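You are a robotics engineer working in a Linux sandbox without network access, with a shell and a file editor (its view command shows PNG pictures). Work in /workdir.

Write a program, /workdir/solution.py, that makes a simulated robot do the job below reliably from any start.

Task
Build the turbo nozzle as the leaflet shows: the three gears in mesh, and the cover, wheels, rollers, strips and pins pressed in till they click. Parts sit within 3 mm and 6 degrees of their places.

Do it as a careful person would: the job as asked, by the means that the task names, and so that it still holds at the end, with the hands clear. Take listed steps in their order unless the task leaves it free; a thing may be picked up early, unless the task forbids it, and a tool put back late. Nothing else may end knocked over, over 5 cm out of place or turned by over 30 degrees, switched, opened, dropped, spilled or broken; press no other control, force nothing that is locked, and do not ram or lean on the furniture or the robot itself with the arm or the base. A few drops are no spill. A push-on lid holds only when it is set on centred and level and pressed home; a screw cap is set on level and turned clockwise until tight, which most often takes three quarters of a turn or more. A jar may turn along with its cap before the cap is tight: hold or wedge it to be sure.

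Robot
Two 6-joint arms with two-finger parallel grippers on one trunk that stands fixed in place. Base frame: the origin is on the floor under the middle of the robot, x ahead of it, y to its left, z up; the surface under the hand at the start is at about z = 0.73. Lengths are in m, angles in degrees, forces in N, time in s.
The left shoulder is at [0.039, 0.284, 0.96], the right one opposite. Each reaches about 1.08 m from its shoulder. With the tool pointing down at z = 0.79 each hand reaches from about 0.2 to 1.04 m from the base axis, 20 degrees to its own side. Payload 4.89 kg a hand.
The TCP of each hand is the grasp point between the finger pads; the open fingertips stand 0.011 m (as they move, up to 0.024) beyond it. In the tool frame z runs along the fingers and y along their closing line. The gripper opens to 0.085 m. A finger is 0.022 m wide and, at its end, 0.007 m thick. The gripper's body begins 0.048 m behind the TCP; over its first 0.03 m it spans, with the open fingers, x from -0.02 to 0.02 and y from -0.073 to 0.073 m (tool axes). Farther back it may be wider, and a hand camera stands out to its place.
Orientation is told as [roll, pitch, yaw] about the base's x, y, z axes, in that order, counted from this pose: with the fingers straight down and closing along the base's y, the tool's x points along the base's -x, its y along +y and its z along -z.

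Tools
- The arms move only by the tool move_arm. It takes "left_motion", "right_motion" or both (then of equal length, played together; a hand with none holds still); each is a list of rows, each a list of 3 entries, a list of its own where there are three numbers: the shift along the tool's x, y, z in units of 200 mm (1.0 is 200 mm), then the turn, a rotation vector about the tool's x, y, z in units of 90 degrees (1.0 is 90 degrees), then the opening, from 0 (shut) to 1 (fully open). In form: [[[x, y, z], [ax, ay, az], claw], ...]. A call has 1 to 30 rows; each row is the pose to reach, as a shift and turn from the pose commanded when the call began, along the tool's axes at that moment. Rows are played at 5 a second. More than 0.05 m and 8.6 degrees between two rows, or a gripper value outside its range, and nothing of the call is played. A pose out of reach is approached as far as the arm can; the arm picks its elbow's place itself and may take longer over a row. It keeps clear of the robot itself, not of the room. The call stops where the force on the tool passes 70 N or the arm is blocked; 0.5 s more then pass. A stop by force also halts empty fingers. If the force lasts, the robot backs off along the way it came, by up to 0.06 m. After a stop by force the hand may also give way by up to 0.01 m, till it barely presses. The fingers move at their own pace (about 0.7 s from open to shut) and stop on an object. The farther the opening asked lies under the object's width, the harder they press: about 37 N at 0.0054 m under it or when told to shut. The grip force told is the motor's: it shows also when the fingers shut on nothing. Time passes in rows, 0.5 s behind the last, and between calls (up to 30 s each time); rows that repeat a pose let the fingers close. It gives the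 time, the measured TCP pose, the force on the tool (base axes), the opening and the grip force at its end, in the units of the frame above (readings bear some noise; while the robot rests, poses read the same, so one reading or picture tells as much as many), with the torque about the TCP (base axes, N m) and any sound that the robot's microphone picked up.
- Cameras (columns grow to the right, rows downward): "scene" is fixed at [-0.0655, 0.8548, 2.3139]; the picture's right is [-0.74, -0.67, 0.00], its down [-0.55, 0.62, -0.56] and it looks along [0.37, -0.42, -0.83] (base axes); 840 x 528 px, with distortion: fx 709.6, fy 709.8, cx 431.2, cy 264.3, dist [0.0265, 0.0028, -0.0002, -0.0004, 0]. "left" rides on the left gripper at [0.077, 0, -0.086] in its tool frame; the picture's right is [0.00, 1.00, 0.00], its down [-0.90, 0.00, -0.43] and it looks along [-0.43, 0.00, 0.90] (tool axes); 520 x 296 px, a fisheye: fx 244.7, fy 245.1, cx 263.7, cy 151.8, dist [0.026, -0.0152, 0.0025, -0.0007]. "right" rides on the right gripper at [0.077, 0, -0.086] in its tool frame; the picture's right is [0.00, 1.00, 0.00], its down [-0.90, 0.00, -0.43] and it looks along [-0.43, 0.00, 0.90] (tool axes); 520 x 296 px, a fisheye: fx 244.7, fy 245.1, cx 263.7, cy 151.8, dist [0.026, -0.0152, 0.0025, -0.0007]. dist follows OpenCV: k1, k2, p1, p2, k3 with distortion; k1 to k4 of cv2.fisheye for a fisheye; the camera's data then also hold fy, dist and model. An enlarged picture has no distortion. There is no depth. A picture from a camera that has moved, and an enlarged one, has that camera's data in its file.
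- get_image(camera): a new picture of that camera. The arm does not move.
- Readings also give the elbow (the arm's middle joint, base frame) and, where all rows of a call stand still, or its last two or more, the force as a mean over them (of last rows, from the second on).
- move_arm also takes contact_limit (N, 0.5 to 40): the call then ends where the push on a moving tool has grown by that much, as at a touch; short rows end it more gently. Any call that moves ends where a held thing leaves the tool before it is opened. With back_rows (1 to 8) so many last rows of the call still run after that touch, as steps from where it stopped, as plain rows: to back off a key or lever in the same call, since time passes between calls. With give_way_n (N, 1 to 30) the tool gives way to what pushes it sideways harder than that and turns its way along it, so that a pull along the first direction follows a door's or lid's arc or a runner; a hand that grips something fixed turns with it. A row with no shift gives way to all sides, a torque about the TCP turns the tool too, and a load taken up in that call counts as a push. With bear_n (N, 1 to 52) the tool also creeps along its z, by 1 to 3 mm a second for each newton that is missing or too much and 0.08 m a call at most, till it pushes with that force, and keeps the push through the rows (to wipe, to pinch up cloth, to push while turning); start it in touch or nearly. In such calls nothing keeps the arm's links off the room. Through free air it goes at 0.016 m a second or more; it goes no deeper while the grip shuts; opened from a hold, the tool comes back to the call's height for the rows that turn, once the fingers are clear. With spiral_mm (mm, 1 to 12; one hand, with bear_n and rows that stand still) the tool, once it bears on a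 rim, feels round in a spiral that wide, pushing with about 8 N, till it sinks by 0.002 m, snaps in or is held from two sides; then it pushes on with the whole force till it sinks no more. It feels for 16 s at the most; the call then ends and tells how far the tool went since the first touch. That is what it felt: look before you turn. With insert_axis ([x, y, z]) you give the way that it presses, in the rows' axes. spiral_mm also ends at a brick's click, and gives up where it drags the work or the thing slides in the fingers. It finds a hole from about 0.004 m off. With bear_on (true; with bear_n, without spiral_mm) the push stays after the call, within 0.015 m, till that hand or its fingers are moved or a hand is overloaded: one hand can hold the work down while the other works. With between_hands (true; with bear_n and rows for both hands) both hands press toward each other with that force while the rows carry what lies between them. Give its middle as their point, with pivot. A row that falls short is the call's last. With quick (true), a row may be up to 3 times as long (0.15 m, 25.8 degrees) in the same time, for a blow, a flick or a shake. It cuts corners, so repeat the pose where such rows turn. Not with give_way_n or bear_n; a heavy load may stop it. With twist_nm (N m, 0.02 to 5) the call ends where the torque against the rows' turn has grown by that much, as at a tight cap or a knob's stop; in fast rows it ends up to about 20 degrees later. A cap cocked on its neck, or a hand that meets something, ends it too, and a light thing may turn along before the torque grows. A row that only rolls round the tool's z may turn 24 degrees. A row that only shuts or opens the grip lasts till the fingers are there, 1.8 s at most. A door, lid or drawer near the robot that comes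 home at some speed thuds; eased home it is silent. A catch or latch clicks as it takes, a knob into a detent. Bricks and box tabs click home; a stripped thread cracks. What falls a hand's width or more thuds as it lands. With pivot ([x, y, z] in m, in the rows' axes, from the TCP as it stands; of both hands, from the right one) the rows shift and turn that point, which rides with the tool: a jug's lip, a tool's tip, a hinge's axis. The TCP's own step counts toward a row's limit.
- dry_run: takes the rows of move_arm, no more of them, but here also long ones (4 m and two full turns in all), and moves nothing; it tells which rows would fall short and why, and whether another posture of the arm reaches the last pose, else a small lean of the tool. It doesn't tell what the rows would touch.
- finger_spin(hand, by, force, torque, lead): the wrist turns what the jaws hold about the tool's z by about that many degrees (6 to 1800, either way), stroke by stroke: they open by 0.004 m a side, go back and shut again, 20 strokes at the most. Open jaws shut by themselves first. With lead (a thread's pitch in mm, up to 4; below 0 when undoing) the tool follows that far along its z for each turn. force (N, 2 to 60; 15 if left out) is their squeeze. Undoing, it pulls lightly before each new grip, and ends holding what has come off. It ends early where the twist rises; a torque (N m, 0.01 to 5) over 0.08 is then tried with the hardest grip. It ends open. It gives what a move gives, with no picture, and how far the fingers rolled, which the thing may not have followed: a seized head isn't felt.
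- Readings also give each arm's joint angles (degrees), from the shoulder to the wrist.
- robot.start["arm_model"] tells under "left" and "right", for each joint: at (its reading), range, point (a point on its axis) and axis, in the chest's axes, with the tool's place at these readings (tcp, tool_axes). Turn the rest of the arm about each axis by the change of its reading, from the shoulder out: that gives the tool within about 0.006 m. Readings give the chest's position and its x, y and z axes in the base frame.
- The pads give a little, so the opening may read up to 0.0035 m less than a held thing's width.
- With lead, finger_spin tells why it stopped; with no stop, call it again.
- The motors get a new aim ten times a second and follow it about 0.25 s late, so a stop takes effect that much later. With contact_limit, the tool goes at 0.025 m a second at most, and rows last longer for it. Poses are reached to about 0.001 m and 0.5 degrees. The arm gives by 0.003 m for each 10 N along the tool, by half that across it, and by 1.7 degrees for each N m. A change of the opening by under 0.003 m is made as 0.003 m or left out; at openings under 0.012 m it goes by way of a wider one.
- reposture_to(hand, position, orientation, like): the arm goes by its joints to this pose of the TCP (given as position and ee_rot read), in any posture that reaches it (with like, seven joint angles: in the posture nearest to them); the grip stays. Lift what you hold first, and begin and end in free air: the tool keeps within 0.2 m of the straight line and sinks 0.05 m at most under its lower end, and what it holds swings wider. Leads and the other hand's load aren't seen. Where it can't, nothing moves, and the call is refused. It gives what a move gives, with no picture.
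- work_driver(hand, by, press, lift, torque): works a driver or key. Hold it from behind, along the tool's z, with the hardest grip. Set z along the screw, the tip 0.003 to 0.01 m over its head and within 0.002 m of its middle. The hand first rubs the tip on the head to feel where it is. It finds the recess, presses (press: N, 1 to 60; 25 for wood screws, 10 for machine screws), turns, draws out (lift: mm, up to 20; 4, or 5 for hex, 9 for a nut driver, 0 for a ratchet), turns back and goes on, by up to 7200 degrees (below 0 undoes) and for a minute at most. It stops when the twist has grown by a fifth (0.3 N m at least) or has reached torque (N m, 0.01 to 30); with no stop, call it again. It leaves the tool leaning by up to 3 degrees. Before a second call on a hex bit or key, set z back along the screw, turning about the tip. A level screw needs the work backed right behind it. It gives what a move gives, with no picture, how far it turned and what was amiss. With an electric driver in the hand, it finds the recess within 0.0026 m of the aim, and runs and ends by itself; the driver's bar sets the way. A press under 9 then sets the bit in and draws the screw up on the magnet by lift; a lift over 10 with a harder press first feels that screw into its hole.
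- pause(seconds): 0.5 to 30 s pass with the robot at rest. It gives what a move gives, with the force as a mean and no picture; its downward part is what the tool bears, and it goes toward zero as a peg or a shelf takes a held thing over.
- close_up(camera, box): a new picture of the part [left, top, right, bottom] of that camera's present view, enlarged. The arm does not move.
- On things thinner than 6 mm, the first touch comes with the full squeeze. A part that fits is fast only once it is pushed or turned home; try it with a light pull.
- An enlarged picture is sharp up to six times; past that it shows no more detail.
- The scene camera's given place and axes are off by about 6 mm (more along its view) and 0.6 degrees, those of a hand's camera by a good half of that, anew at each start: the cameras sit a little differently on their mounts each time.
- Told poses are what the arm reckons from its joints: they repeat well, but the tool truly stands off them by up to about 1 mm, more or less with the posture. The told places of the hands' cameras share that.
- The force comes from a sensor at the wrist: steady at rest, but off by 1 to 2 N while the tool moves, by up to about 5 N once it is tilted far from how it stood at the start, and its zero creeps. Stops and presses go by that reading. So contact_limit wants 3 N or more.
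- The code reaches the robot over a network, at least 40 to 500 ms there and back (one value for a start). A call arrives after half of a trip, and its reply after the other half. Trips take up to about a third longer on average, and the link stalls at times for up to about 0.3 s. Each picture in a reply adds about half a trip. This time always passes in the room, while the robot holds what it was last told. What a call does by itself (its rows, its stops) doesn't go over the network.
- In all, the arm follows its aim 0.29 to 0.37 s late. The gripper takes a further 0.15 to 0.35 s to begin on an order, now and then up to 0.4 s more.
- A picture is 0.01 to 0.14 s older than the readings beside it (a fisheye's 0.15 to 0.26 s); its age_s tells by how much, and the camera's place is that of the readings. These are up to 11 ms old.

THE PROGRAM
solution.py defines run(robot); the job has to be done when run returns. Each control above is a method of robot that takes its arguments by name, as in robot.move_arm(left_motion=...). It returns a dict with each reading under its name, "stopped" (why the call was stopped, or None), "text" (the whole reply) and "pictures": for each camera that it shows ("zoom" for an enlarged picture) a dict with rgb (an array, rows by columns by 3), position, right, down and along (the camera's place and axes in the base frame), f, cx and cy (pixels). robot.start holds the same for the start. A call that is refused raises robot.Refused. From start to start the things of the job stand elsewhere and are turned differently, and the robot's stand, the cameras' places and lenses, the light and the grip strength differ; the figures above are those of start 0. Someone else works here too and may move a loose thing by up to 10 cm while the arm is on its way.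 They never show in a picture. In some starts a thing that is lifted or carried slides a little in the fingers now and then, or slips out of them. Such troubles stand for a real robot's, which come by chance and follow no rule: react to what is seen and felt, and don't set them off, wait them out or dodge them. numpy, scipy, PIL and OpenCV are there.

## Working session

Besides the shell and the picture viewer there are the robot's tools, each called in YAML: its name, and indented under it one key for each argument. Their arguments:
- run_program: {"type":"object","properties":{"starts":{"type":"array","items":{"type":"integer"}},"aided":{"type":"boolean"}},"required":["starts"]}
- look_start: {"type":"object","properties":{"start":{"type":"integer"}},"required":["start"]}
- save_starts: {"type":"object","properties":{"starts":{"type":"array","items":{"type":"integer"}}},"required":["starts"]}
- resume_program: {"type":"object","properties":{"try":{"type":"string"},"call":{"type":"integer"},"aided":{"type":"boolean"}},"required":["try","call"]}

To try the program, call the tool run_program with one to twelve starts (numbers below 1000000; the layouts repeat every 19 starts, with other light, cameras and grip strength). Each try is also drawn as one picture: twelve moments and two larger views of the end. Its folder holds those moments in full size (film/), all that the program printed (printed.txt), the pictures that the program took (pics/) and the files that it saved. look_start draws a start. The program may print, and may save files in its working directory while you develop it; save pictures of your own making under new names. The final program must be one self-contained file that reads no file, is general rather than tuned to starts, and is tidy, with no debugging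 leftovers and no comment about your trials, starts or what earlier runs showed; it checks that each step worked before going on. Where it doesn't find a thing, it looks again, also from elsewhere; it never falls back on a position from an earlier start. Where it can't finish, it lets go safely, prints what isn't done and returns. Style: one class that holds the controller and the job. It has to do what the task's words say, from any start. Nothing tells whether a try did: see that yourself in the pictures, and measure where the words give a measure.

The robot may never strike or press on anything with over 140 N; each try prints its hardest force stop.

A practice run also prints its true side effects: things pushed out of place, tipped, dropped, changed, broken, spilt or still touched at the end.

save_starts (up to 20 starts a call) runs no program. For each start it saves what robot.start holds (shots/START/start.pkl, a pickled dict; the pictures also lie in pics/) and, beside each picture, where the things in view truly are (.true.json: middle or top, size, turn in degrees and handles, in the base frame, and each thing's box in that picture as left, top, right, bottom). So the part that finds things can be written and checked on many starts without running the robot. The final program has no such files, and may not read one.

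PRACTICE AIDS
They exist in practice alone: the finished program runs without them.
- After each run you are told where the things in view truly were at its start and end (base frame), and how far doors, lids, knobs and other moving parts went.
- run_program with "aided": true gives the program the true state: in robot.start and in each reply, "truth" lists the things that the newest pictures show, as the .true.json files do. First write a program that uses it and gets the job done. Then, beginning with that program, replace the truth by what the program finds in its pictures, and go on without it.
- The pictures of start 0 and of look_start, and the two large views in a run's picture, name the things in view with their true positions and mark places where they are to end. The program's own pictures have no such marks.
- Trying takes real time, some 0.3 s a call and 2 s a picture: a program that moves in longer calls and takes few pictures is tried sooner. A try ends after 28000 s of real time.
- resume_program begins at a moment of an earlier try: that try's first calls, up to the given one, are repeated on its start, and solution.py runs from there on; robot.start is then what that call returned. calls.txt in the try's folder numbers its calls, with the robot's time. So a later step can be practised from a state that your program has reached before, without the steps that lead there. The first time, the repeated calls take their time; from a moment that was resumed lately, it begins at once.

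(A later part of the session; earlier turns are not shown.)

```bash
cd /workdir; sed -n 1,420p solution.py
```

```text
"""Builds the turbo nozzle.

The hand cameras find the housing and the parts by matching their shapes to edges and colours. For each part a grip is
planned that is clear both where it lies and where it goes; if there is none, the part is first set down in a handier
way. It is measured once more in the fingers, lowered by feel and pressed till it clicks or shows in its place.
"""
import re
from functools import lru_cache
from itertools import product
from types import SimpleNamespace as Record

import cv2
import numpy as np
from scipy.spatial import ConvexHull, cKDTree
from scipy.spatial.transform import Rotation

X, Y, Z = np.eye(3)


# ---------------------------------------------------------------- poses (4 x 4, mm, degrees)

def unit(v):
    return v / np.maximum(np.linalg.norm(v, axis=-1, keepdims=True), 1e-9)


def pose(rotation=None, position=(0, 0, 0)):
    T = np.eye(4)
    if rotation is not None:
        T[:3, :3] = rotation
    T[:3, 3] = position
    return T


def spin(axis, degrees):
    return cv2.Rodrigues(np.asarray(axis, float) * np.radians(degrees))[0]


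def turn(axis, degrees):
    return pose(spin(axis, degrees))


def shift(*offset):
    return pose(None, np.ravel(offset))


def inverse(T):
    return pose(T[:3, :3].T, -T[:3, :3].T @ T[:3, 3])


def carry(T, points):
    return points @ T[:3, :3].T + T[:3, 3]


def rotvec(R):
    return Rotation.from_matrix(R[:3, :3]).as_rotvec(degrees=True)


def nudged(T, step):
    """T shifted by step[:3] and turned about its own origin by the rotation vector step[3:]."""
    return pose(spin(step[3:], 1) @ T[:3, :3], T[:3, 3] + step[:3])


def difference(A, B):
    """The step that takes pose A to pose B."""
    return np.r_[B[:3, 3] - A[:3, 3], rotvec(B[:3, :3] @ A[:3, :3].T)]


def angle_between(a, b):
    return np.degrees(np.arccos(np.clip(np.dot(unit(a), unit(b)), -1, 1)))


# ---------------------------------------------------------------- shapes built from convex solids

def along(axis, s, u, v):
    """Points from a coordinate s on an axis and coordinates u, v on the two other axes."""
    columns = list(np.broadcast_arrays(u, v, s))
    columns.insert(axis, columns.pop())
    return np.stack(columns, -1).astype(float)


def prism(axis, outline, low, high):
    outline = np.array(outline, float)
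    bottom, top = (along(axis, s, *outline.T) for s in (low, high))
    sides = np.roll(outline, -1, 0) - outline
    normals = unit(along(axis, 0, sides[:, 1], -sides[:, 0]))
    normals *= np.sign(np.sum(normals * (bottom - bottom.mean(0)), 1))[:, None]
    normals = np.vstack([normals, -np.eye(3)[axis], np.eye(3)[axis]])
    corners = np.vstack([bottom, top])
    lines = [*zip(bottom, np.roll(bottom, -1, 0)), *zip(top, np.roll(top, -1, 0)), *zip(bottom, top)]
    return Record(normals=normals, offsets=(corners @ normals.T).max(0), corners=corners, lines=lines, profile=None)


def box(x, y, z):
    return prism(2, [(x[0], y[0]), (x[1], y[0]), (x[1], y[1]), (x[0], y[1])], min(z), max(z))


def lathe(axis, profile, centre=(0, 0), bores=()):
    """A turned solid; profile and bores list (place along the axis, radius)."""
    profile = np.array(profile, float)
    angles = np.arange(16) * np.pi / 8
    corners = np.vstack([along(axis, s, centre[0] + r * np.cos(angles), centre[1] + r * np.sin(angles))
                         for s, r in profile])
    slopes = np.diff(profile[:, 1]) / np.diff(profile[:, 0])
    facets = [unit(along(axis, -k, np.cos(angles + np.pi / 16), np.sin(angles + np.pi / 16))) for k in slopes]
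    normals = np.vstack(facets + [-np.eye(3)[axis], np.eye(3)[axis]])
    return Record(normals=normals, offsets=(corners @ normals.T).max(0), corners=corners, lines=[],
                  profile=profile, slopes=slopes, axis=axis, centre=np.array(centre, float), bores=bores)


def hull(corners):
    corners = np.array(corners, float)
    faces = np.unique(ConvexHull(corners).equations.round(6), axis=0)
    return Record(normals=faces[:, :3], offsets=-faces[:, 3], corners=corners, lines=[], profile=None)


def depth_outside(solid, points):
    """Roughly how far points lie outside a solid (negative inside)."""
    if solid.profile is None:
        return (points @ solid.normals.T - solid.offsets).max(-1)
    s, ends = points[..., solid.axis], solid.profile[[0, -1], 0]
    radius = np.linalg.norm(np.delete(points, solid.axis, -1) - solid.centre, axis=-1)
    return np.maximum(radius - np.interp(s, *solid.profile.T), np.maximum(ends[0] - s, s - ends[1]))


def spaced(length, step):
    count = max(1, int(length / step / (2 if length > 60 else 1) + 0.5))
    return (np.arange(count) + 0.5) / count


def circle(solid, s, radius, step):
    count = max(10, round(2 * np.pi * radius / step))
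    a = (np.arange(count) + 0.5) * 2 * np.pi / count
    return (along(solid.axis, s, solid.centre[0] + radius * np.cos(a), solid.centre[1] + radius * np.sin(a)),
            along(solid.axis, 0, -np.sin(a), np.cos(a)))


def screen(solids):
    """A union of solids, as far as needed to tell what it hides."""
    return Record(solids=solids, corners=np.vstack([s.corners for s in solids]),
                  normals=np.vstack([s.normals for s in solids]).astype(np.float32),
                  offsets=np.concatenate([s.offsets for s in solids]).astype(np.float32),
                  starts=np.cumsum([0] + [len(s.offsets) for s in solids[:-1]]))


def shape(solids, step=2.0):
    """A union of solids with points and tangents along its creases, ready for matching to pictures.
    The points lie a step apart, and two steps on long lines."""
    edges, marks = [], []
    for solid in solids:
        for a, b in solid.lines:
            t = spaced(np.linalg.norm(b - a), step)[:, None]
            edges.append((a + t * (b - a), unit(b - a) + 0 * t))
        if solid.profile is not None:
            edges += [circle(solid, s, r, step) for s, r in solid.profile]
            marks += [circle(solid, s, r, step) for s, r in solid.bores]
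    points, tangents = (np.vstack(a) for a in zip(*edges))
    u = unit(np.cross(tangents, [0.31, 0.53, 0.79]))
    v = np.cross(tangents, u)
    a = np.arange(16)[:, None, None] * np.pi / 8
    probes = points + 0.1 * (np.cos(a) * u + np.sin(a) * v)
    filled = np.zeros(probes.shape[:2], bool)
    for solid in solids:
        near = depth_outside(solid, points) < 0.2
        filled[:, near] |= depth_outside(solid, probes[:, near]) < 1e-6
    crease = ~np.isin(filled.sum(0), (8, 16))
    for first, second in cKDTree(np.c_[points, np.abs(tangents)]).query_pairs(0.05):
        crease[max(first, second)] = False
    points, tangents = (np.vstack(a) for a in zip((points[crease], tangents[crease]), *marks))
    return Record(step=step, points=points, tangents=tangents, **vars(screen(solids)))


def contours(model, eye):
    """Points and tangents of all lines of a shape that may show from an eye in its own frame."""
    found = [(model.points, model.tangents)]
    for solid in model.solids:
        if solid.profile is None:
            continue
        across = np.delete(eye, solid.axis) - solid.centre
        for (s0, r0), (s1, r1), slope in zip(solid.profile, solid.profile[1:], solid.slopes):
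            cosine = (r0 + slope * (eye[solid.axis] - s0)) / max(np.hypot(*across), 1e-6)
            if abs(cosine) < 1 and s1 - s0 > 0.9 * model.step:
                t = spaced(s1 - s0, model.step)
                for side in (-1, 1):
                    a = np.arctan2(across[1], across[0]) + side * np.arccos(cosine)
                    r = r0 + t * (r1 - r0)
                    found.append((along(solid.axis, s0 + t * (s1 - s0), solid.centre[0] + r * np.cos(a),
                                        solid.centre[1] + r * np.sin(a)),
                                  unit(along(solid.axis, 1 + 0 * t, slope * np.cos(a), slope * np.sin(a)))))
    return tuple(np.vstack(a) for a in zip(*found))


def hidden(model, points, eye, margin=-0.1):
    """Which points the shape (grown by a margin) hides from an eye; all in the shape's frame."""
    room = model.offsets + np.float32(margin) - model.normals @ eye.astype(np.float32)
    result = np.zeros(len(points), bool)
    for i in range(0, len(points), 500):
        rate = model.normals @ (points[i:i + 500] - eye).T.astype(np.float32)
        reach = room[:, None] / np.where(np.abs(rate) < 1e-6, np.float32(1e-6), rate)
        enters = np.maximum.reduceat(np.where(rate <= -1e-6, reach, 0), model.starts)
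        leaves = np.minimum.reduceat(np.where(rate > -1e-6, reach, 1), model.starts)
        result[i:i + 500] = (enters < np.minimum(leaves, 1)).any(0)
    return result


# ---------------------------------------------------------------- the gripper (tool frame)

def fingertip(opening):
    """How far the fingertips stand beyond the TCP."""
    return np.sqrt(57.5 ** 2 - (opening / 2 - 5.7) ** 2) - 33


def pad_solids(opening):
    """The two finger pads as they look: a rubber facing on a metal plate."""
    t, g = fingertip(opening), opening / 2
    solids = []
    for half, inner, outer in ((10.85, 0, 1.5), (11, 1.5, 6.6)):
        outline = [(half, t - 37.4), (half, t - 5), (half - 0.9, t - 2.1), (half - 5, t)]
        outline += [(-x, z) for x, z in outline[::-1]]
        solids += [prism(1, outline, s * (g + inner), s * (g + outer)) for s in (-1, 1)]
    return solids


@lru_cache(maxsize=None)
def linkage_solids(opening):
    """The gripper without its pads; the first two solids belong to the finger on the -y side."""
    t, g = fingertip(opening), opening / 2
    follower = [(7.5, g + 6.6, t - 5.5), (7.5, g + 11.5, t - 5.5), (7.5, g + 13.5, t - 9), (8, g + 30, t - 42),
                (14, g + 1, t - 37.6), (14, g + 15, t - 37.6), (14, g + 1, t - 52), (8, g + 30, t - 52)]
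    link = [(14, g + 1, t - 50), (8, g + 30, t - 50), (20, 5, -60), (20, 5, -86), (20, 24, -86), (8, 65, -60),
            (8, 65, -86)]
    fingers = [hull([(k * x, s * y, z) for x, y, z in corners for k in (-1, 1)])
               for s in (-1, 1) for corners in (follower, link)]
    camera = hull([(x, y, z) for x, z in ((88, -84), (102, -108), (76, -122), (62, -96), (36, -112), (36, -130))
                   for y in (-17, 17)])
    return fingers + [box((-16, 16), (-40, 40), (-106, -53)), box((-57, -32), (-18, 18), (-126, -87)), camera,
                      box((-39, 39), (-39, 39), (-160, -104)), box((-48, 48), (-48, 48), (-300, -160))]


# ---------------------------------------------------------------- the nozzle
# The housing's frame lies on its underside below the brush's axis, with x toward the tube.
# A part's frame has the housing's axes once the part is built in.

def fork(x, y, half, gap, seat, top, thick=5.0, base=3.0, bevel=1.5):
    y = (y - thick / 2, y + thick / 2)
    prongs = [prism(1, [(x + s * gap, base), (x + s * half, base), (x + s * half, top), (x + s * (gap + bevel), top),
                        (x + s * gap, top - 1.5 * bevel)], *y) for s in (-1, 1)]
    return prongs + [box((x - gap, x + gap), y, (base, seat))]


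def pocket(x, y, half_x, half_y, top):
    def wall(middle, half, s):
        return [(middle + s * half, 3), (middle + s * (half + 3), 3), (middle + s * (half + 3), top),
                (middle + s * (half + 0.9), top), (middle + s * half, top - 1.35)]
    return [prism(1, wall(x, half_x, s), y - half_y - 3, y + half_y + 3) for s in (-1, 1)] + \
           [prism(0, wall(y, half_y, s), x - half_x - 0.9, x + half_x + 0.9) for s in (-1, 1)]


def rod(radius, low, high, bevel=0.6, bores=()):
    return lathe(1, [(low, radius - bevel), (low + bevel, radius), (high - bevel, radius), (high, radius - bevel)],
                 bores=bores)


def disc(radius, low, high):
    return lathe(1, [(low, radius), (high, radius)])


def housing_solids():
    solids = [box((-52, 94), (-136, 136), (0, 3)), box((-52, -49), (-136, 136), (3, 16.7)),
              box((91, 94), (-136, 136), (3, 16.7)), box((-28, -25), (-110, 110), (3, 16.7)),
              box((74.2, 81.1), (-50, 50), (3, 16.5)), box((74.2, 76.8), (-46.6, 46.6), (16.5, 22.3)),
              lathe(0, [(81.8, 17.4), (134, 17.4)], (0, 23.1)), lathe(0, [(134, 18.3), (148.4, 18.3)], (0, 23.1))]
    for s in (-1, 1):
        solids += [box((-49, 91), (s * 133, s * 136), (3, 16.7)), lathe(2, [(3, 11), (16.7, 11)], (0, s * 122)),
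                   lathe(2, [(16.7, 6.6), (20.7, 6.6)], (0, s * 122), bores=[(20.7, 3.2)]),
                   box((25.6, 74.2), (s * 43.1, s * 50), (3, 16.5)), box((32.2, 74.2), (s * 44, s * 46.6), (16.5, 22.3)),
                   box((25.6, 28.8), (s * 46.6, s * 50), (16.5, 21.4)),
                   box((29.6, 42.4), (s * 56.7, s * 127.3), (3, 11))]
        solids += pocket(0, s * 97, 13.3, 6.8, 15) + pocket(36, s * 92, 6.4, 35.3, 17)
        solids += fork(30.6, -34 + s * 7, 7.3, 3.3, 22, 29.5) + fork(52.1, -0.4 + s * 19.4, 7.8, 3.8, 21.5, 29.8)
        for k in (-1, 1):
            solids += fork(-39, s * 80 + k * 13, 6.3, 2.8, 32, 39) + fork(70.1, s * 88 + k * 9, 7.3, 3.3, 24, 31.4)
    return solids


TABLE_LEVEL, BOARD_LEVEL, BOARD_X, BOARD_Y = -13.0, -1.0, (-76, 222), (-400, 400)
LEAFLET_FOOT, LEAFLET_SLOPE, LEAFLET_TOP, LEAFLET_WIDTH = 242, 0.5, 255, 420
BACK_WALL, SIDE_WALL = 440, -700


def leaflet_solid(ends):
    ridge = LEAFLET_FOOT + LEAFLET_SLOPE * (LEAFLET_TOP - TABLE_LEVEL)
    outline = [(LEAFLET_FOOT - 3, TABLE_LEVEL), (BACK_WALL, TABLE_LEVEL), (ridge, LEAFLET_TOP), (ridge - 12, LEAFLET_TOP)]
    return prism(1, outline, ends[0] - 4, ends[1] + 4)


def fence_solids():
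    """The wooden fences that keep the housing on its spot."""
    sides = [(x, (s * 55, s * 110)) for x in ((-64.3, -52.3), (94.3, 106.3)) for s in (-1, 1)]
    sides += [((-5.5, 64), (s * 136.3, s * 148.3)) for s in (-1, 1)]
    return [box(x, y, (BOARD_LEVEL, 7.6)) for x, y in sides]


def holder_solids():
    """The wooden holders for parts on the board."""
    solids = []
    for s in (-1, 1):
        solids += [lathe(2, [(0, 11), (15, 11)], (64 + s * 35, -335))]
        solids += fork(179, 270 + s * 97, 9, 4.4, 15, 25, 6, 0) + fork(99, 215 + s * 19.4, 7.8, 3.8, 18.5, 27, base=0)
        solids += fork(99, 305 + s * 7, 7.3, 3.3, 12, 19.5, base=0)
        for y in (-200, -270):
            solids += fork(29, y + s * 13, 6.8, 2.8, 9.5, 16.5, base=0) + fork(99, y + s * 9, 7.3, 3.3, 18, 25.5, base=0)
    return solids


def flat_hold(axis, width, u, v, middle=0.0, where=None, cost=0.0):
    """A way to hold a part: the jaws close along an axis and touch it within the ranges u and v of the other two."""
    u, v = (a.ravel() for a in np.meshgrid(*(np.linspace(low, high, int(high - low) + 1) for low, high in (u, v))))
    keep = np.ones(len(u), bool) if where is None else where(u, v)
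    return Record(axis=axis, width=width, cost=cost, contact=along(axis, middle, u[keep], v[keep]))


def rim_hold(radius, low, high):
    return flat_hold(0, 2 * radius, (low, high), (0, 0))


def face_hold(width, radius):
    return flat_hold(1, width, (-radius, radius), (-radius, radius), where=lambda u, v: np.hypot(u, v) < radius)


def end_hold(length, middle=0.0):
    return flat_hold(1, length, (-1, 1), (-1, 1), middle, cost=4.0)


def part_kinds():
    """For each kind of part: its shape, its paints, the ways it may lie, its symmetries, its places in the
    housing, the ways to hold it and the ways to set it down, the handiest first. Turned parts may roll about their y.
    Entered is the height over its place below which a part is led by the housing, fringe how far soft bristles stand
    out from it, and sidestep the offset along x with which it is brought in."""
    flat_ways = [np.eye(3), spin(X, 90), spin(Y, 90), spin(X, 180)]
    round_ways = [np.eye(3), spin(X, 90), spin(X, 65)]
    half_turn = [np.eye(3), spin(Z, 180)]

    def kind(name, solids, paints, rests, twins, places, holds, stands, turned=False, clicks=False, entered=5.5, fringe=0.0,
             sidestep=0.0, step=1.5):
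        model = shape(solids, step)
        low, high = model.corners.min(0), model.corners.max(0)
        return Record(name=name, model=model, paints=paints, rests=rests, twins=twins, places=places, holds=holds,
                      stands=stands, turned=turned, clicks=clicks, entered=entered, fringe=fringe, sidestep=sidestep,
                      middle=(low + high) / 2, radius=np.linalg.norm(high - low) / 2)

    sole = [box((-28, -25), (-110, 110), (-12.6, 9.7))]
    for s in (-1, 1):
        sole += [box((s * 15, s * 28), (-110, 110), (9.7, 12.7)), box((-15, 15), (s * 88, s * 110), (9.7, 12.7)),
                 box((-25, 25), (s * 107, s * 110), (-12.6, 9.7)), box((25, 28), (s * 55, s * 110), (-12.6, 9.7)),
                 lathe(2, [(-12.6, 12.5), (-8.7, 12.5)], (0, s * 122), bores=[(-8.7, 7)]),
                 box((s * 17.5, s * 25.5), (-40, 40), (12.7, 13.3))]
    cover = [box((-26, 26), (-50, 50), (13.5, 16.4)), box((23.1, 26), (-50, 50), (-16.4, 13.5))]
    cover += [box((-26, 23.1), (s * 47.1, s * 50), (-16.4, 13.5)) for s in (-1, 1)]
    strip = [box((-5.9, 5.9), (-34.75, 34.75), (-10, 9.1)), box((-3.15, 3.15), (-33.25, 33.25), (9.1, 24))]
    upright = [np.eye(3)]
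    return [
        kind('bearing block', fork(0, 0, 13, 4.4, 1, 17, 13, -17, 1.4), ['white'], flat_ways, half_turn,
             [shift(0, s * 97, 20) for s in (1, -1)],
             [flat_hold(0, 26, (-6.5, 6.5), (-17, 17)),
              flat_hold(1, 13, (-13, 13), (-17, 17), where=lambda u, v: (np.abs(u) > 4.4) | (v < 1))], flat_ways[:3]),
        kind('idler gear', [disc(12.4, -4, 4), rod(3, -9.5, 9.5)], ['white'], round_ways + [spin(X, 45)], half_turn,
             [shift(30.6, -34, 25)], [rim_hold(12.7, -4, 4), face_hold(8, 12), end_hold(19)], upright,
             turned=True, step=1.2),
        kind('turbine', [disc(20, -15.6, 15.6), rod(3.5, -30, 23), disc(7.3, -38, -30)], ['yellow'],
             [spin(X, angle) for angle in (0, 20, 65, -60, -90)], upright, [shift(52.1, -0.3, 25)],
             [rim_hold(20, -15, 15), face_hold(31.2, 19)], upright, turned=True),
        kind('brush roll', [disc(12.2, -86.4, 86.4), disc(8, -90, 90), rod(4, -103, 103), disc(16.4, -38, -30)],
             ['orange'], upright, upright, [shift(0, 0, 25)], [rim_hold(15, -16, 16)], upright, turned=True, entered=4.0,
             fringe=2.5, step=2),
        kind('cover', cover, ['glass'], flat_ways + [spin(Y, -90)], upright, [shift(55, 0, 32.9)],
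             [flat_hold(0, 52, (-16, 16), (13.5, 16.4))] +
             [flat_hold(1, 2.9, (-26, 4), (-16.4, 4), middle=s * 48.55, cost=6.0) for s in (1, -1)],
             [spin(Y, angle) for angle in (0, 90, 180)], clicks=True, entered=8.5, sidestep=0.2, step=1.8),
        kind('roller', [rod(9, -10, 10, 1.2), rod(2.5, -15.5, 15.5)], ['blue'], round_ways[:2] + [spin(X, 50)], half_turn,
             [shift(-39, s * 80, 34.6) for s in (1, -1)], [rim_hold(9, -8.8, 8.8), end_hold(31)], upright,
             turned=True, clicks=True, entered=6.0, step=1.2),
        kind('bristle strip', strip, ['black'],
             upright + [spin(Y, angle) for angle in (90, 65, 115, 30)] + [spin(X, s * 18) @ spin(Y, 90) for s in (1, -1)],
             half_turn, [shift(36, s * 92, 21) for s in (1, -1)],
             [flat_hold(0, 12, (-20, 20), (-10, 10.5)), flat_hold(1, 70, (-5.6, 5.6), (-10, 9.5), cost=2.0),
              flat_hold(2, 34, (-3, 3), (8, 32), middle=7, cost=4.0), flat_hold(0, 6.4, (-20, 20), (10, 24), cost=9.0)],
             upright + [spin(Y, 90)], clicks=True, entered=4.4, step=1.2),
        kind('wheel', [rod(19, -6, 6, 1.5, bores=[(-6, 13), (6, 13)]), rod(3, -11.5, 11.5)], ['black', 'grey'],
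             round_ways, half_turn, [shift(70.1, s * 88, 27) for s in (1, -1)],
             [rim_hold(19, -4.5, 4.5), face_hold(12, 17.5), end_hold(23)], upright, turned=True, clicks=True,
             entered=6.0),
        kind('sole', sole, ['red', 'black', 'grey', 'white'], upright, upright, [shift(0, 0, 29.3)],
             [flat_hold(0, 13, (-16, 16), (9.7, 12.7), middle=-21.5), flat_hold(0, 56, (-16, 16), (9.7, 12.7))],
             upright, entered=2.5, sidestep=-1.2, step=2),
        kind('lock pin', [lathe(1, [(-9, 8.8), (7.5, 8.8), (9, 7.4)]), lathe(1, [(-23, 1.6), (-21.1, 2.9), (-9, 2.9)])],
             ['red'], [spin(X, angle) for angle in (0, 90, -90, 22, -25)], upright,
             [pose(spin(X, 90), (0, s * 122, 29.9)) for s in (1, -1)], [rim_hold(8.8, -9, 7.5), end_hold(32, -7)], upright,
             turned=True, clicks=True, entered=11.5, step=1.2),
    ]


KINDS = {kind.name: kind for kind in part_kinds()}
HOUSING, TRAY = shape(housing_solids() + fence_solids()), shape(housing_solids())
FENCES, HOLDERS = screen(fence_solids()), screen(holder_solids())


# ---------------------------------------------------------------- matching shapes to pictures

def project(view, points):
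    q = (points - view.camera[:3, 3]) @ view.camera[:3, :3]
    return view.f * q[..., :2] / np.maximum(q[..., 2:], 1.0) + view.centre


def sight_lines(view, pixels):
    pixels = np.asarray(pixels, float)
    q = np.concatenate([(pixels - view.centre) / view.f, np.ones(pixels.shape[:-1] + (1,))], -1)
    return q @ view.camera[:3, :3].T


def on_level(view, pixels, height):
```

```bash
cd /workdir; ls runs/034_start2032 runs/034_start2032/* | head -120
```

```text
runs/034_start2032/calls.txt
runs/034_start2032/film.png
runs/034_start2032/log.txt
runs/034_start2032/printed.txt
runs/034_start2032/solution.py
runs/034_start2032/state00.pkl
runs/034_start2032/state01.pkl
runs/034_start2032/state02.pkl
runs/034_start2032/state03.pkl
runs/034_start2032/state04.pkl
runs/034_start2032/state05.pkl
runs/034_start2032/state06.pkl
runs/034_start2032/state07.pkl
runs/034_start2032/state08.pkl
runs/034_start2032/state09.pkl
runs/034_start2032/state10.pkl
runs/034_start2032/state11.pkl
runs/034_start2032/state12.pkl
runs/034_start2032/state13.pkl
runs/034_start2032/state14.pkl
runs/034_start2032/state15.pkl

runs/034_start2032:
calls.txt
film
film.png
log.txt
pics
printed.txt
solution.py
state00.pkl
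state01.pkl
state02.pkl
state03.pkl
state04.pkl
state05.pkl
state06.pkl
state07.pkl
state08.pkl
state09.pkl
state10.pkl
state11.pkl
state12.pkl
state13.pkl
state14.pkl
state15.pkl
v

runs/034_start2032/film:
00_0s.png
01_39s.png
02_79s.png
03_119s.png
04_185s.png
05_267s.png
06_335s.png
07_472s.png
08_651s.png
09_810s.png
10_954s.png
11_1115s.png

runs/034_start2032/pics:
000_left.json
000_left.png
000_right.json
000_right.png
000_scene.json
000_scene.png
005_zoom.json
005_zoom.png
008_zoom.json
008_zoom.png
010_zoom.json
010_zoom.png
013_zoom.json
013_zoom.png
015_zoom.json
015_zoom.png
018_zoom.json
018_zoom.png
021_zoom.json
021_zoom.png
024_zoom.json
024_zoom.png
027_zoom.json
027_zoom.png
030_zoom.json
030_zoom.png
036_zoom.json
036_zoom.png
038_zoom.json
038_zoom.png
041_zoom.json
041_zoom.png
043_zoom.json
043_zoom.png
046_zoom.json
046_zoom.png
049_zoom.json
049_zoom.png
052_zoom.json
052_zoom.png
055_zoom.json
055_zoom.png
057_zoom.json
057_zoom.png
061_zoom.json
061_zoom.png
064_zoom.json
064_zoom.png
066_zoom.json
066_zoom.png
070_zoom.json
070_zoom.png
075_zoom.json
075_zoom.png
080_zoom.json
080_zoom.png
085_zoom.json
```

```bash
cd /workdir; sed -n 420,900p solution.py
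```

```text
def on_level(view, pixels, height):
    rays = sight_lines(view, pixels)
    return view.camera[:3, 3] + rays * (height - view.camera[2, 3]) / np.minimum(rays[..., 2:], -1e-3)


def in_picture(view, pixels, border=4):
    return np.all((pixels > border) & (pixels < np.array(view.rgb.shape[1::-1]) - 1 - border), -1)


def visible_lines(model, T, view):
    """The contour points of a placed shape that the view can see, in the shape's frame."""
    eye = carry(inverse(T), view.camera[:3, 3])
    points, tangents = contours(model, eye)
    keep = in_picture(view, project(view, carry(T, points)))
    keep &= np.abs(np.sum(tangents * unit(points - eye), 1)) < 0.95
    points, tangents = points[keep], tangents[keep]
    keep = ~hidden(model, points, eye)
    points, tangents = points[keep], tangents[keep]
    for other, place, margin in view.screens:
        if other is not model:
            back = inverse(place)
            keep = ~hidden(other, carry(back @ T, points), carry(back, view.camera[:3, 3]), margin)
            points, tangents = points[keep], tangents[keep]
    return points, tangents


def drawn_lines(view, T, points, tangents):
    """Where contour points fall in the picture, and the picture's normals of their lines."""
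    pixels = project(view, carry(T, points))
    ahead = unit(project(view, carry(T, points + 0.2 * tangents)) - pixels)
    return pixels, np.c_[-ahead[:, 1], ahead[:, 0]]


def edge_offsets(view, pixels, normals, reach):
    """For each point the offset along its normal to the likeliest edge, and how clear that edge is."""
    steps = np.arange(-int(reach) - 3, int(reach) + 4)
    sideways = np.c_[normals[:, 1], -normals[:, 0]]
    line = pixels[:, None] + steps[:, None] * normals[:, None]
    samples = sum(cv2.remap(view.smooth, (line + k * sideways[:, None]).astype(np.float32), None,
                            cv2.INTER_LINEAR, borderMode=cv2.BORDER_REPLICATE) for k in (-3, -1, 1, 3)) / 4
    slope = np.linalg.norm(samples[:, 2:] - samples[:, :-2], axis=-1) / 2
    left, middle, right = slope[:, :-2], slope[:, 1:-1], slope[:, 2:]
    clear = np.clip(middle / view.grain - 1, 0, None) * (middle >= left) * (middle >= right)
    clear = clear / (clear + 2)
    best = np.argmax(clear * np.exp(-0.7 * (steps[2:-2] / reach) ** 2), 1)
    left, middle, right, clear = (a[np.arange(len(best)), best] for a in (left, middle, right, clear))
    return steps[2:-2][best] + np.clip(0.5 * (right - left) / (2 * middle - left - right + 1e-6), -0.5, 0.5), clear


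def pixel_motion(view, T, points, normals):
    """How far each contour point moves along its normal for a step of the pose, in pixels."""
    world = carry(T, points)
    q = (world - view.camera[:3, 3]) @ view.camera[:3, :3]
    gain = view.f / q[:, 2:] * np.c_[normals, -np.sum(normals * q[:, :2], 1) / q[:, 2]] @ view.camera[:3, :3].T
    return np.c_[gain, np.radians(np.cross(world - T[:3, 3], gain))]


def refine(model, T, views, reaches, slack=(10, 10, 10, 20, 20, 20), anchor=None):
    """Pull a placed shape onto the edges in the views. Reaches are search widths in mm, coarse to fine;
    slack tells how far (mm, degrees) the pose is likely to lie from the anchor. The share tells how much of the
    outline has met an edge; in the even share, lines of each direction count alike, however short they are."""
    anchor = T if anchor is None else anchor
    prior = belief(slack) if np.ndim(slack) == 1 else slack
    weight, hits = prior, []
    for reach in reaches:
        seen = [(view, *visible_lines(model, T, view)) for view in views]
        seen = [item for item in seen if len(item[1]) > 3]
        for _ in range(2):
            rows, hits = [], []
            for view, points, tangents in seen:
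                scale = view.f / np.linalg.norm(carry(T, points.mean(0)) - view.camera[:3, 3])
                width = max(reach * scale, 2.0)
                pixels, normals = drawn_lines(view, T, points, tangents)
                offsets, clear = edge_offsets(view, pixels, normals, width)
                rows.append(np.c_[pixel_motion(view, T, points, normals) / width, offsets / width,
                                  clear * min(width, 4.0) ** 2 / 2])
                hits.append(np.c_[clear * np.exp(-0.5 * (offsets / max(0.3 * scale, 1.2)) ** 2), normals])
            if not rows:
                break
            rows = np.vstack(rows)
            motion, offsets, clear = rows[:, :6], rows[:, 6], rows[:, 7]
            step = np.zeros(6)
            for spread in (0.7, 0.4, 0.3):
                trust = clear / (1 + ((offsets - motion @ step) / spread) ** 2) ** 2
                weight = (motion.T * trust) @ motion + prior
                step = np.linalg.solve(weight, (motion.T * trust) @ offsets + prior @ difference(T, anchor))
            T = nudged(T, step)
    hits, normals = np.hsplit(np.vstack(hits or [np.array([0.0, 1, 0])]), [1])
    rarity = np.sum(normals @ np.linalg.inv(normals.T @ normals + 3 * np.eye(2)) * normals, 1)
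    return Record(T=T, weight=weight - prior, share=hits.mean(), even_share=rarity @ hits[:, 0] / rarity.sum())


def edge_maps(view, blur):
    """How clearly an edge of each of eight directions passes near each pixel."""
    blur = round(blur * 2) / 2
    if blur not in view.maps:
        dx, dy = (cv2.Sobel(view.smooth, cv2.CV_32F, *d, scale=0.125) for d in ((1, 0), (0, 1)))
        xx, yy, xy = (np.einsum('ijk,ijk->ij', a, b) for a, b in ((dx, dx), (dy, dy), (dx, dy)))
        xx, yy, xy = (cv2.GaussianBlur(a, (0, 0), 1.0) for a in (xx, yy, xy))
        strength = np.sqrt(np.hypot(xx - yy, 2 * xy))
        clear = np.clip(strength / view.grain - 1, 0, None)
        clear = clear / (clear + 2) * (strength > 0.8 * cv2.dilate(strength, np.ones((3, 3))))
        heading = np.arctan2(2 * xy, xx - yy)
        size = 2 * int(blur / 2) + 1
        maps = [cv2.dilate(clear * np.maximum(np.cos(heading - k * np.pi / 4), 0) ** 3, np.ones((size, size)))
                for k in range(8)]
        view.maps[blur] = np.stack([cv2.GaussianBlur(m.astype(np.float32), (0, 0), blur / 2) for m in maps])
    return view.maps[blur]


def slide_scores(view, pixels, normals, shifts, blur):
    """The edge support of drawn lines for each of some shifts in the picture."""
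    maps = edge_maps(view, blur)
    bins = np.rint(np.arctan2(normals[:, 1], normals[:, 0]) * 8 / np.pi).astype(int) % 8
    height, width = maps.shape[1:]
    columns = np.clip(np.rint(pixels[:, 0]).astype(int) + shifts[:, :1], 0, width - 1)
    rows = np.clip(np.rint(pixels[:, 1]).astype(int) + shifts[:, 1:], 0, height - 1)
    return maps.ravel()[(bins * height + rows) * width + columns].sum(1)


def square_of_shifts(reach, step):
    ticks = np.rint(np.arange(-np.ceil(reach / step), np.ceil(reach / step) + 1) * step).astype(int)
    return np.stack(np.meshgrid(ticks, ticks), -1).reshape(-1, 2)


def slide(model, T, view, reach):
    """The placed shape, moved across the view by up to reach mm to where it meets the most edges."""
    points, tangents = visible_lines(model, T, view)
    if len(points) < 4:
        return T
    every = 1 + len(points) // 700
    depth = (carry(T, points.mean(0)) - view.camera[:3, 3]) @ view.camera[:3, 2]
    step = max(1.0, reach * view.f / depth / 14)
    shifts = square_of_shifts(reach * view.f / depth, step)
    scores = slide_scores(view, *drawn_lines(view, T, points[::every], tangents[::every]), shifts, max(2.0, step))
    return shift(view.camera[:3, :2] @ shifts[np.argmax(scores)] * depth / view.f) @ T


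def relocate(model, T, views, prior, reaches, turns=()):
    """Match a shape that should be at a pose but may have shifted by up to the longest of some reaches, or turned."""
    view, tried, fits = views[-1], [], []

    def attempt(starts):
        for start in starts:
            if all(np.abs(difference(start, other)).max() > 0.7 for other in tried):
                fit = refine(model, start, views, (1.3, 0.8, 0.5, 0.4), prior, T)
                step = difference(T, fit.T)
                fit.merit = fit.even_share - 0.02 * np.log1p(step @ prior @ step)
                tried.extend([start, fit.T])
                fits.append(fit)
        return max(fits, key=lambda fit: fit.merit)

    attempt([T] + [slide(model, T, view, reach) for reach in reaches])
    best = attempt([slide(model, nudged(T, np.r_[0, 0, 0, angles]), view, reaches[-1]) for angles in turns])
    return attempt([shift(offset * axis) @ best.T for axis in view.camera[:3, :2].T for offset in (-1.6, 1.6, -3.2, 3.2)])


def belief(slack, axes=np.eye(3)):
    """A prior for a pose that is likely off by so many mm along, and degrees about, some axes."""
    axes = np.kron(np.eye(2), axes)
    return axes @ np.diag(1 / np.square(slack)) @ axes.T


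def make_view(rgb, f, centre, camera, screens=()):
    smooth = cv2.GaussianBlur(np.sqrt(rgb.astype(np.float32) + 4) * 24, (0, 0), 0.9)
    grain = np.percentile(np.linalg.norm(smooth[::3, 2::3][:, :150] - smooth[::3, 0::3][:, :150], axis=-1), 30)
    return Record(rgb=rgb, smooth=smooth, grain=max(0.7, 0.9 * grain), f=f, centre=np.array(centre, float),
                  camera=camera, screens=list(screens), maps={}, sought=None)


def camera_offset(views):
    """From pictures of the fingertips, in the tool's frame: the pose in which the pads appear, and how well they fit."""
    ticks = np.arange(-11, 11.1, 0.6, dtype=np.float32)
    offsets = np.stack(np.meshgrid(ticks, ticks, ticks), -1).reshape(-1, 3)
    pads = [shape(pad_solids(view.opening), 1.0) for view in views]
    view = views[len(views) // 2]
    points, tangents = (a[::4] for a in visible_lines(pads[len(views) // 2], np.eye(4), view))
    normals = drawn_lines(view, np.eye(4), points, tangents)[1]
    bins = np.rint(np.arctan2(normals[:, 1], normals[:, 0]) * 8 / np.pi).astype(int) % 8
    scores = 0
    for point, direction in zip(points, bins):
        pixels = np.clip(np.rint(project(view, point + offsets)).astype(int), 0, np.array(view.rgb.shape[1::-1]) - 1)
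        scores = scores + edge_maps(view, 2.5)[direction, pixels[:, 1], pixels[:, 0]]
    T = shift(offsets[np.argmax(scores)])
    fits = [refine(pad, T, [view], (0.6, 0.4, 0.3, 0.3), (5, 5, 5, 0.4, 0.4, 0.4)) for pad, view in zip(pads, views)]
    weight = np.diag([0, 0, 0, 1, 1, 1]) / 0.3 ** 2 + sum(fit.weight for fit in fits)
    pull = sum(fit.weight @ difference(T, fit.T) for fit in fits)
    return nudged(T, np.linalg.solve(weight + 1e-6 * np.eye(6), pull)), min(fit.share for fit in fits)


# ---------------------------------------------------------------- the arms

DOWN = np.diag([-1.0, 1.0, -1.0])
UPPER_ARM, FOREARM, WRIST_LINK, WRIST_OFFSET, HAND_LENGTH = 425, 392, 100, 134, 242
FULL_OPENING = 85.0


def posture(arm, T):
    """For tool poses in the base frame: the arm's heading and wrist angles, points along its links,
    and how much reach it has to spare."""
    wrist = T[..., :3, 3] - HAND_LENGTH * T[..., :3, 2]
    out = wrist - arm.base
    span = np.maximum(np.hypot(out[..., 0], out[..., 1]), WRIST_OFFSET)
    heading = np.arctan2(out[..., 1], out[..., 0]) + arm.side * np.arcsin(WRIST_OFFSET / span)
    forward = along(2, 0, np.cos(heading), np.sin(heading))
    M = np.stack([forward, np.cross(Z, forward), Z + 0 * forward], -2) @ T[..., :3, :3] @ DOWN
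    pitch, roll = np.arctan2(M[..., 0, 2], M[..., 2, 2]), np.arctan2(M[..., 1, 0], M[..., 1, 1])
    angles = np.degrees(np.stack([heading, pitch, -np.arcsin(np.clip(M[..., 1, 2], -1, 1)), roll], -1))

    def in_plane(ahead, above):
        return ahead[..., None] * forward + above[..., None] * Z

    knuckle = wrist - WRIST_LINK * in_plane(np.cos(pitch), -np.sin(pitch))
    ahead, above = np.sum((knuckle - arm.base) * forward, -1), knuckle[..., 2] - arm.base[2]
    length = np.hypot(ahead, above)
    bend = (UPPER_ARM ** 2 + length ** 2 - FOREARM ** 2) / (2 * UPPER_ARM * length)
    rise = np.arctan2(above, ahead) + np.arccos(np.clip(bend, -1, 1))
    elbow, cuff = arm.base + UPPER_ARM * in_plane(np.cos(rise), np.sin(rise)), arm.base + in_plane(ahead, above)
    spare = np.minimum(np.minimum(ahead - 200, UPPER_ARM + FOREARM - 8 - length),
                       4 * ((80, 70, 168) - np.abs(angles[..., 1:])).min(-1))
    return Record(angles=angles, spare=spare, links=np.stack([(elbow + cuff) / 2, cuff, knuckle, wrist], -2))


def tool_rotation(angles):
    return Rotation.from_euler('Z', angles[0], degrees=True).as_matrix() @ \
        Rotation.from_euler('YXZ', angles[1:], degrees=True).as_matrix() @ DOWN


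def line_of_poses(start, goal, length=4.0, angle=1.0):
    """Poses on the straight way to a goal, at most so many mm and degrees apart."""
    step = difference(start, goal)
    count = int(max(np.linalg.norm(step[:3]) / length, np.linalg.norm(step[3:]) / angle)) + 1
    return [nudged(start, step * (i + 1) / count) for i in range(count)]


def eased(poses, length=42.0, angle=7.2):
    """Rows picked from closely spaced poses so that the move starts and ends gently."""
    steps = np.array([difference(a, b) for a, b in zip(poses, poses[1:])])
    cost = np.maximum(np.linalg.norm(steps[:, :3], axis=1) / length, np.linalg.norm(steps[:, 3:], axis=1) / angle)
    done = np.r_[0, np.cumsum(cost)]
    count = int(done[-1]) + 3
    pace = np.minimum(np.minimum(np.arange(count), np.arange(count)[::-1]) + 0.8, 2.0)
    marks = np.cumsum(pace) / pace.sum() * done[-1]
    return [poses[np.argmin(np.abs(done - mark))] for mark in marks[:-1]] + [poses[-1]]


# ---------------------------------------------------------------- finding parts by their paint
# A paint is a range of log(red / green) and log(blue / green), both counted from the board's grey,
# and a range of log brightness counted from the bare surface nearby.

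PAINTS = {'red': ((0.62, 9), (-0.35, 0.3), (-9, 9)), 'orange': ((0.42, 0.8), (-9, -0.38), (-9, 9)),
          'yellow': ((0.0, 0.36), (-9, -0.7), (-9, 9)), 'blue': ((-9, -0.32), (0.38, 9), (-9, 9)),
          'glass': ((-0.45, -0.16), (0.05, 0.34), (-0.6, 9)), 'black': ((-0.11, 0.06), (-0.02, 0.17), (-9, -0.62)),
          'grey': ((-0.11, -0.01), (0.05, 0.16), (-0.62, 9)), 'pale': ((-0.08, 0.07), (-0.09, 0.07), (-0.3, 9))}
WOOD = np.array([0.17, -0.29, -0.15])
GLARE = np.log([205, 245])  # over this range of brightness, colours fade toward white
SHRINK = 2
SURE, LIKELY = 0.95, 0.62


def tints(view):
    """Log red / green, log blue / green and log green of a picture, at reduced size."""
    small = cv2.resize(view.rgb.astype(np.float32), None, fx=1 / SHRINK, fy=1 / SHRINK, interpolation=cv2.INTER_AREA)
    red, green, blue = cv2.split(np.log(cv2.GaussianBlur(small, (0, 0), 0.8) + 1))
    return np.dstack([red - green, blue - green, green])


def small_pixels(view):
    rows, columns = np.indices(np.array(view.rgb.shape[:2]) // SHRINK)
    return (np.dstack([columns, rows]) + 0.5) * SHRINK - 0.5


def on_board(points, margin=0.0):
    return (points[..., 0] > BOARD_X[0] - margin) & (points[..., 0] < BOARD_X[1] + margin) & \
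        (np.abs(points[..., 1]) < BOARD_Y[1] + margin)


def in_housing(point, margin=0.0):
    return -55 - margin < point[0] < 97 + margin and abs(point[1]) < 139 + margin


def level_at(points):
    return np.where(on_board(points), BOARD_LEVEL, TABLE_LEVEL)


def pixels_per_mm(view, point):
    return view.f / max((point - view.camera[:3, 3]) @ view.camera[:3, 2], 1.0)


def stencil(view, solids, T, corner=(0, 0), cell=SHRINK, size=None):
    """The area that placed solids cover in the view, on a grid of cells that starts at a corner."""
    mask = np.zeros(np.array(view.rgb.shape[:2]) // SHRINK if size is None else size[::-1], np.uint8)
    for solid in solids:
        pixels = np.clip((project(view, carry(T, solid.corners)) - corner + 0.5) / cell - 0.5, -4000, 4000)
        cv2.fillConvexPoly(mask, cv2.convexHull(np.rint(pixels * 8).astype(np.int32)), 1, cv2.LINE_8, 3)
    return mask


def grown(mask, cells):
    return cv2.dilate(mask.astype(np.uint8), cv2.getStructuringElement(cv2.MORPH_ELLIPSE, (2 * int(cells) + 1,) * 2))


def backdrop(light, bare, size):
    """The brightness of a bare surface around each pixel, leaving out what stands out from it."""
    small = [cv2.resize(a.astype(np.float32), None, fx=0.25, fy=0.25, interpolation=cv2.INTER_NEAREST)
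             for a in (light, bare)]
    level = usual = np.median(light[bare]) if bare.mean() > 0.01 else np.percentile(light, 80)
    for spread in (0.3, 0.12, 0.08):
        weight = small[1] / (1 + ((small[0] - level) / spread) ** 4)
        total, count = (cv2.GaussianBlur(a, (0, 0), size / 4) for a in (weight * small[0], weight))
        level = (total + 0.003 * usual) / (count + 0.003)
    return cv2.resize(level, light.shape[::-1])


def outlined(light, area, reach):
    """The parts of an evenly coloured area that lie between sharp edges: a white thing may be no brighter than the board."""
    slope = np.hypot(*(cv2.Sobel(light, cv2.CV_32F, *d, scale=0.125) for d in ((1, 0), (0, 1))))
    inner = grown(~area, 2) == 0
    sharp = inner & (slope > max(0.025, 4 * np.median(slope[inner]) if inner.any() else 0))
    return area & (grown(grown(sharp, reach) == 0, reach) == 0)


def black_on_housing(view, tray):
    """In an area that shows the housing, a black part is about as dark but less blue. So is the floor beside the
    orange brush, but that lies in deep shade."""
    tint = cv2.GaussianBlur(tints(view), (0, 0), 1)
    blueness = tint[..., 1] - tint[..., 0]
    red, blue, light = cv2.split(tint - np.median(tint[tray & (blueness >= np.median(blueness[tray]))], 0))
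    return (red - blue > 0.095) & (red < 0.15) & (blue > -0.18) & (light > -0.27) & (light < 0.55)


def paint_view(view, grey, blocked):
    """Add to a view a mask for each paint; blocked marks the pixels that show known things."""
    hue, light = np.split(tints(view) - np.r_[grey, 0], [2], -1)
    fade = -grey * np.clip((light - GLARE[0]) / (GLARE[1] - GLARE[0]), 0, 1)
    hues = [hue - np.clip(hue, np.minimum(fade, 0), np.maximum(fade, 0)), hue]
    light, pixels = light[..., 0].astype(np.float32), small_pixels(view)
    scale = pixels_per_mm(view, on_level(view, np.array(view.rgb.shape[1::-1]) / 2, 0)) / SHRINK
    over_board = on_board(on_level(view, pixels, BOARD_LEVEL), 1.5)
    over_table = ~over_board & ~on_board(on_level(view, pixels, TABLE_LEVEL), 1.5)
    board = (np.abs(hues[0]).max(-1) < 0.06) & over_board & ~blocked
    wood = (np.abs(hue - WOOD[:2]).max(-1) < 0.1) & over_table & ~blocked
    level = light - np.where(over_board, backdrop(light, board, 16 * scale), backdrop(light, wood, 16 * scale) - WOOD[2])
    view.paints = {name: np.any([cv2.inRange(np.dstack([hue, level]), *np.array(ranges, float).T) for hue in hues], 0)
                   for name, ranges in PAINTS.items()}
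    plain = over_table & (np.abs(hues[0] + (0, 0.02)).max(-1) < 0.1)
    view.paints['pale'] &= over_board
    view.paints['white'] = (view.paints['pale'] & (level > 0.1)) | (plain & (level > -0.55))
    view.paints['whitish'] = view.paints['white'] | outlined(light, view.paints['pale'] & ~blocked, 6 * scale)
    view.paints['black'] |= plain & (level < -0.3)
    tray = (grown(stencil(view, TRAY.solids, np.eye(4)), 1) > 0) & ~blocked
    if tray.mean() > 0.02:
        view.paints['black'][tray], view.paints['grey'][tray] = black_on_housing(view, tray)[tray], False
    view.blocked, view.scale = blocked, scale
    return view


def by_outline(view, kind):
    """A white part may hardly stand out from the board; where it is sought above all, its outline has to do."""
    return kind is not None and view.sought is kind and kind.paints == ['white']


def paint_of(view, kind):
    return np.any([view.paints[name] for name in kind.paints], 0) & ~view.blocked


def paint_scores(view, kind, T, shifts):
    """For each shift in the picture: the painted share of the part's area less that of a band around it."""
    cell = max(1.0, kind.radius ** 0.5 / 2.6 * pixels_per_mm(view, T[:3, 3]))
    pixels = project(view, carry(T, kind.model.corners))
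    corner = pixels.min(0) - 3 * cell
    size = np.minimum((pixels.max(0) - corner) / cell + 4, 200).astype(int)
    inside = stencil(view, kind.model.solids, T, corner, cell, size)
    if kind.name not in view.maps:
        seen = np.pad(np.dstack([paint_of(view, kind), ~view.blocked]).astype(np.float32), ((1, 1), (1, 1), (0, 0)))
        view.maps[kind.name] = seen
    seen, shares = view.maps[kind.name], []
    for mask in (inside, grown(inside, 2) - inside):
        spots = (np.argwhere(mask)[:, ::-1] + 0.5) * cell + corner - 0.5
        spots = spots[::1 + len(spots) // 150]
        columns, rows = (np.clip(((spots[:, i] + shifts[:, i:i + 1] + 0.5) // SHRINK).astype(int) + 1, 0,
                                 seen.shape[1 - i] - 1) for i in (0, 1))
        painted, counted = seen.reshape(-1, 2)[rows * seen.shape[1] + columns].sum(1).T
        shares.append(painted / np.maximum(counted, 0.6 * len(spots) + 1e-6))
    return shares[0] - shares[1]


def resting_pose(kind, R, spot):
    """The part, turned by R, standing on the surface under a spot."""
    T = pose(R, spot - R @ kind.middle)
    corners = carry(T, kind.model.corners)
    return shift(0, 0, np.max(level_at(corners) - corners[:, 2])) @ T


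def guesses(view, kind, pixel, reach, rotations, count):
    """The best few poses for a part that shows within reach (mm) of a pixel."""
    found = []
    for R in rotations:
        T = resting_pose(kind, R, on_level(view, pixel, 5.0))
        lift = shift(0, 0, 16 if in_housing(on_level(view, pixel, 25.0)) else 0)
        T = lift @ resting_pose(kind, R, on_level(view, pixel, carry(lift @ T, kind.middle)[2]))
        scale = pixels_per_mm(view, T[:3, 3])
        step = max(1.0, kind.radius ** 0.5 / 3 * scale)
        shifts = square_of_shifts(reach * scale, max(2 * step, reach * scale / 6))
        best = shifts[np.argmax(paint_scores(view, kind, T, shifts))]
        shifts = best + square_of_shifts(max(3 * step, reach * scale / 6), step)
        scores = (0.25 if by_outline(view, kind) else 0.6) * paint_scores(view, kind, T, shifts)
        points, tangents = visible_lines(kind.model, T, view)
        if len(points) > 8:
            every = 1 + len(points) // 120
            pixels, normals = drawn_lines(view, T, points[::every], tangents[::every])
            scores += slide_scores(view, pixels, normals, shifts, max(2.0, min(1.5 * step, 8.0))) / len(pixels)
        middle = carry(T, kind.middle)
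        moved = on_level(view, project(view, middle) + shifts[np.argmax(scores)], middle[2])
        found.append((scores.max(), shift(moved - middle) @ T))
    chosen = []
    for _, T in sorted(found, key=lambda item: -item[0]):
        if len(chosen) < count and all(apart(kind, T, other)[1] > 22 for other in chosen):
            chosen.append(T)
    return chosen


def apart(kind, A, B):
    """The distance and the least angle between two poses of a part."""
    turns = [A[:3, :3] @ twin for twin in kind.twins]
    if kind.turned:
        angle = min(angle_between(R[:, 1], B[:3, 1]) for R in turns)
    else:
        angle = min(np.degrees(np.arccos(np.clip((np.sum(R * B[:3, :3]) - 1) / 2, -1, 1))) for R in turns)
    return np.linalg.norm(A[:3, 3] - B[:3, 3]), angle


@lru_cache(maxsize=None)
def resting_rotations(name):
    kind = KINDS[name]
    rotations = []
    for rest in kind.rests:
        for yaw in np.arange(0, 360, 6 if kind.radius > 80 else 10 if kind.radius > 35 else 15):
            T = pose(spin(Z, yaw) @ rest)
            if all(apart(kind, T, other)[1] > 5.5 for other in rotations):
                rotations.append(T)
    return [T[:3, :3] for T in rotations]


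def deepened(kind, T, views):
    """The pose moved along the first view's line of sight to where the last view agrees best."""
    points, tangents = visible_lines(kind.model, T, views[-1])
    if len(views) < 2 or len(points) < 8:
        return T
    ray = unit(T[:3, 3] - views[0].camera[:3, 3])
    steps = np.arange(-24, 16.6, 1.5)
    shifts = project(views[-1], T[:3, 3] + steps[:, None] * ray) - project(views[-1], T[:3, 3])
    shifts = np.rint(shifts).astype(int)
    pixels, normals = drawn_lines(views[-1], T, points, tangents)
    scores = slide_scores(views[-1], pixels, normals, shifts, 5.0) / len(points)
    scores += 0.6 * paint_scores(views[-1], kind, T, shifts) - 0.003 * np.abs(steps)
    return shift(steps[np.argmax(scores)] * ray) @ T


def rated(kind, fit, views):
    """A finding with a score that tells how well its edges and its paint show."""
    still = np.zeros((1, 2), int)
    shown = np.mean([in_picture(view, project(view, carry(fit.T, kind.model.corners))).mean() for view in views])
    paint = np.mean([paint_scores(view, kind, fit.T, still)[0] for view in views])
    if by_outline(views[0], kind):
        area = stencil(views[0], kind.model.solids, fit.T) > 0
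        pale = views[0].paints['pale'][area].sum() / (area.sum() + 1)
        paint = max(paint, 0.45 * min(pale / 0.8, 1) ** 2)
    corners = carry(fit.T, kind.model.corners)
    gap = np.min(corners[:, 2] - np.where(on_board(corners, -2), BOARD_LEVEL, TABLE_LEVEL))
    score = fit.share * (0.7 + 0.3 * shown) + 0.5 * paint - max(0.45 - paint, 0) - 0.04 * max(-gap - 2, 0)
    return Record(kind=kind, T=fit.T, score=score, share=fit.share, paint=paint, close=len(views) > 1)


def fitted(kind, T, views):
    coarse = kind.radius ** 0.5 / 1.6
    slack = (8, 8, 8, 20, 20, 20) if len(views) > 1 else (8, 8, 1.5, 6, 6, 20)
    return rated(kind, refine(kind.model, T, views, (coarse, 0.65 * coarse, 1.2, 0.7), slack), views)


def best_of(findings):
```

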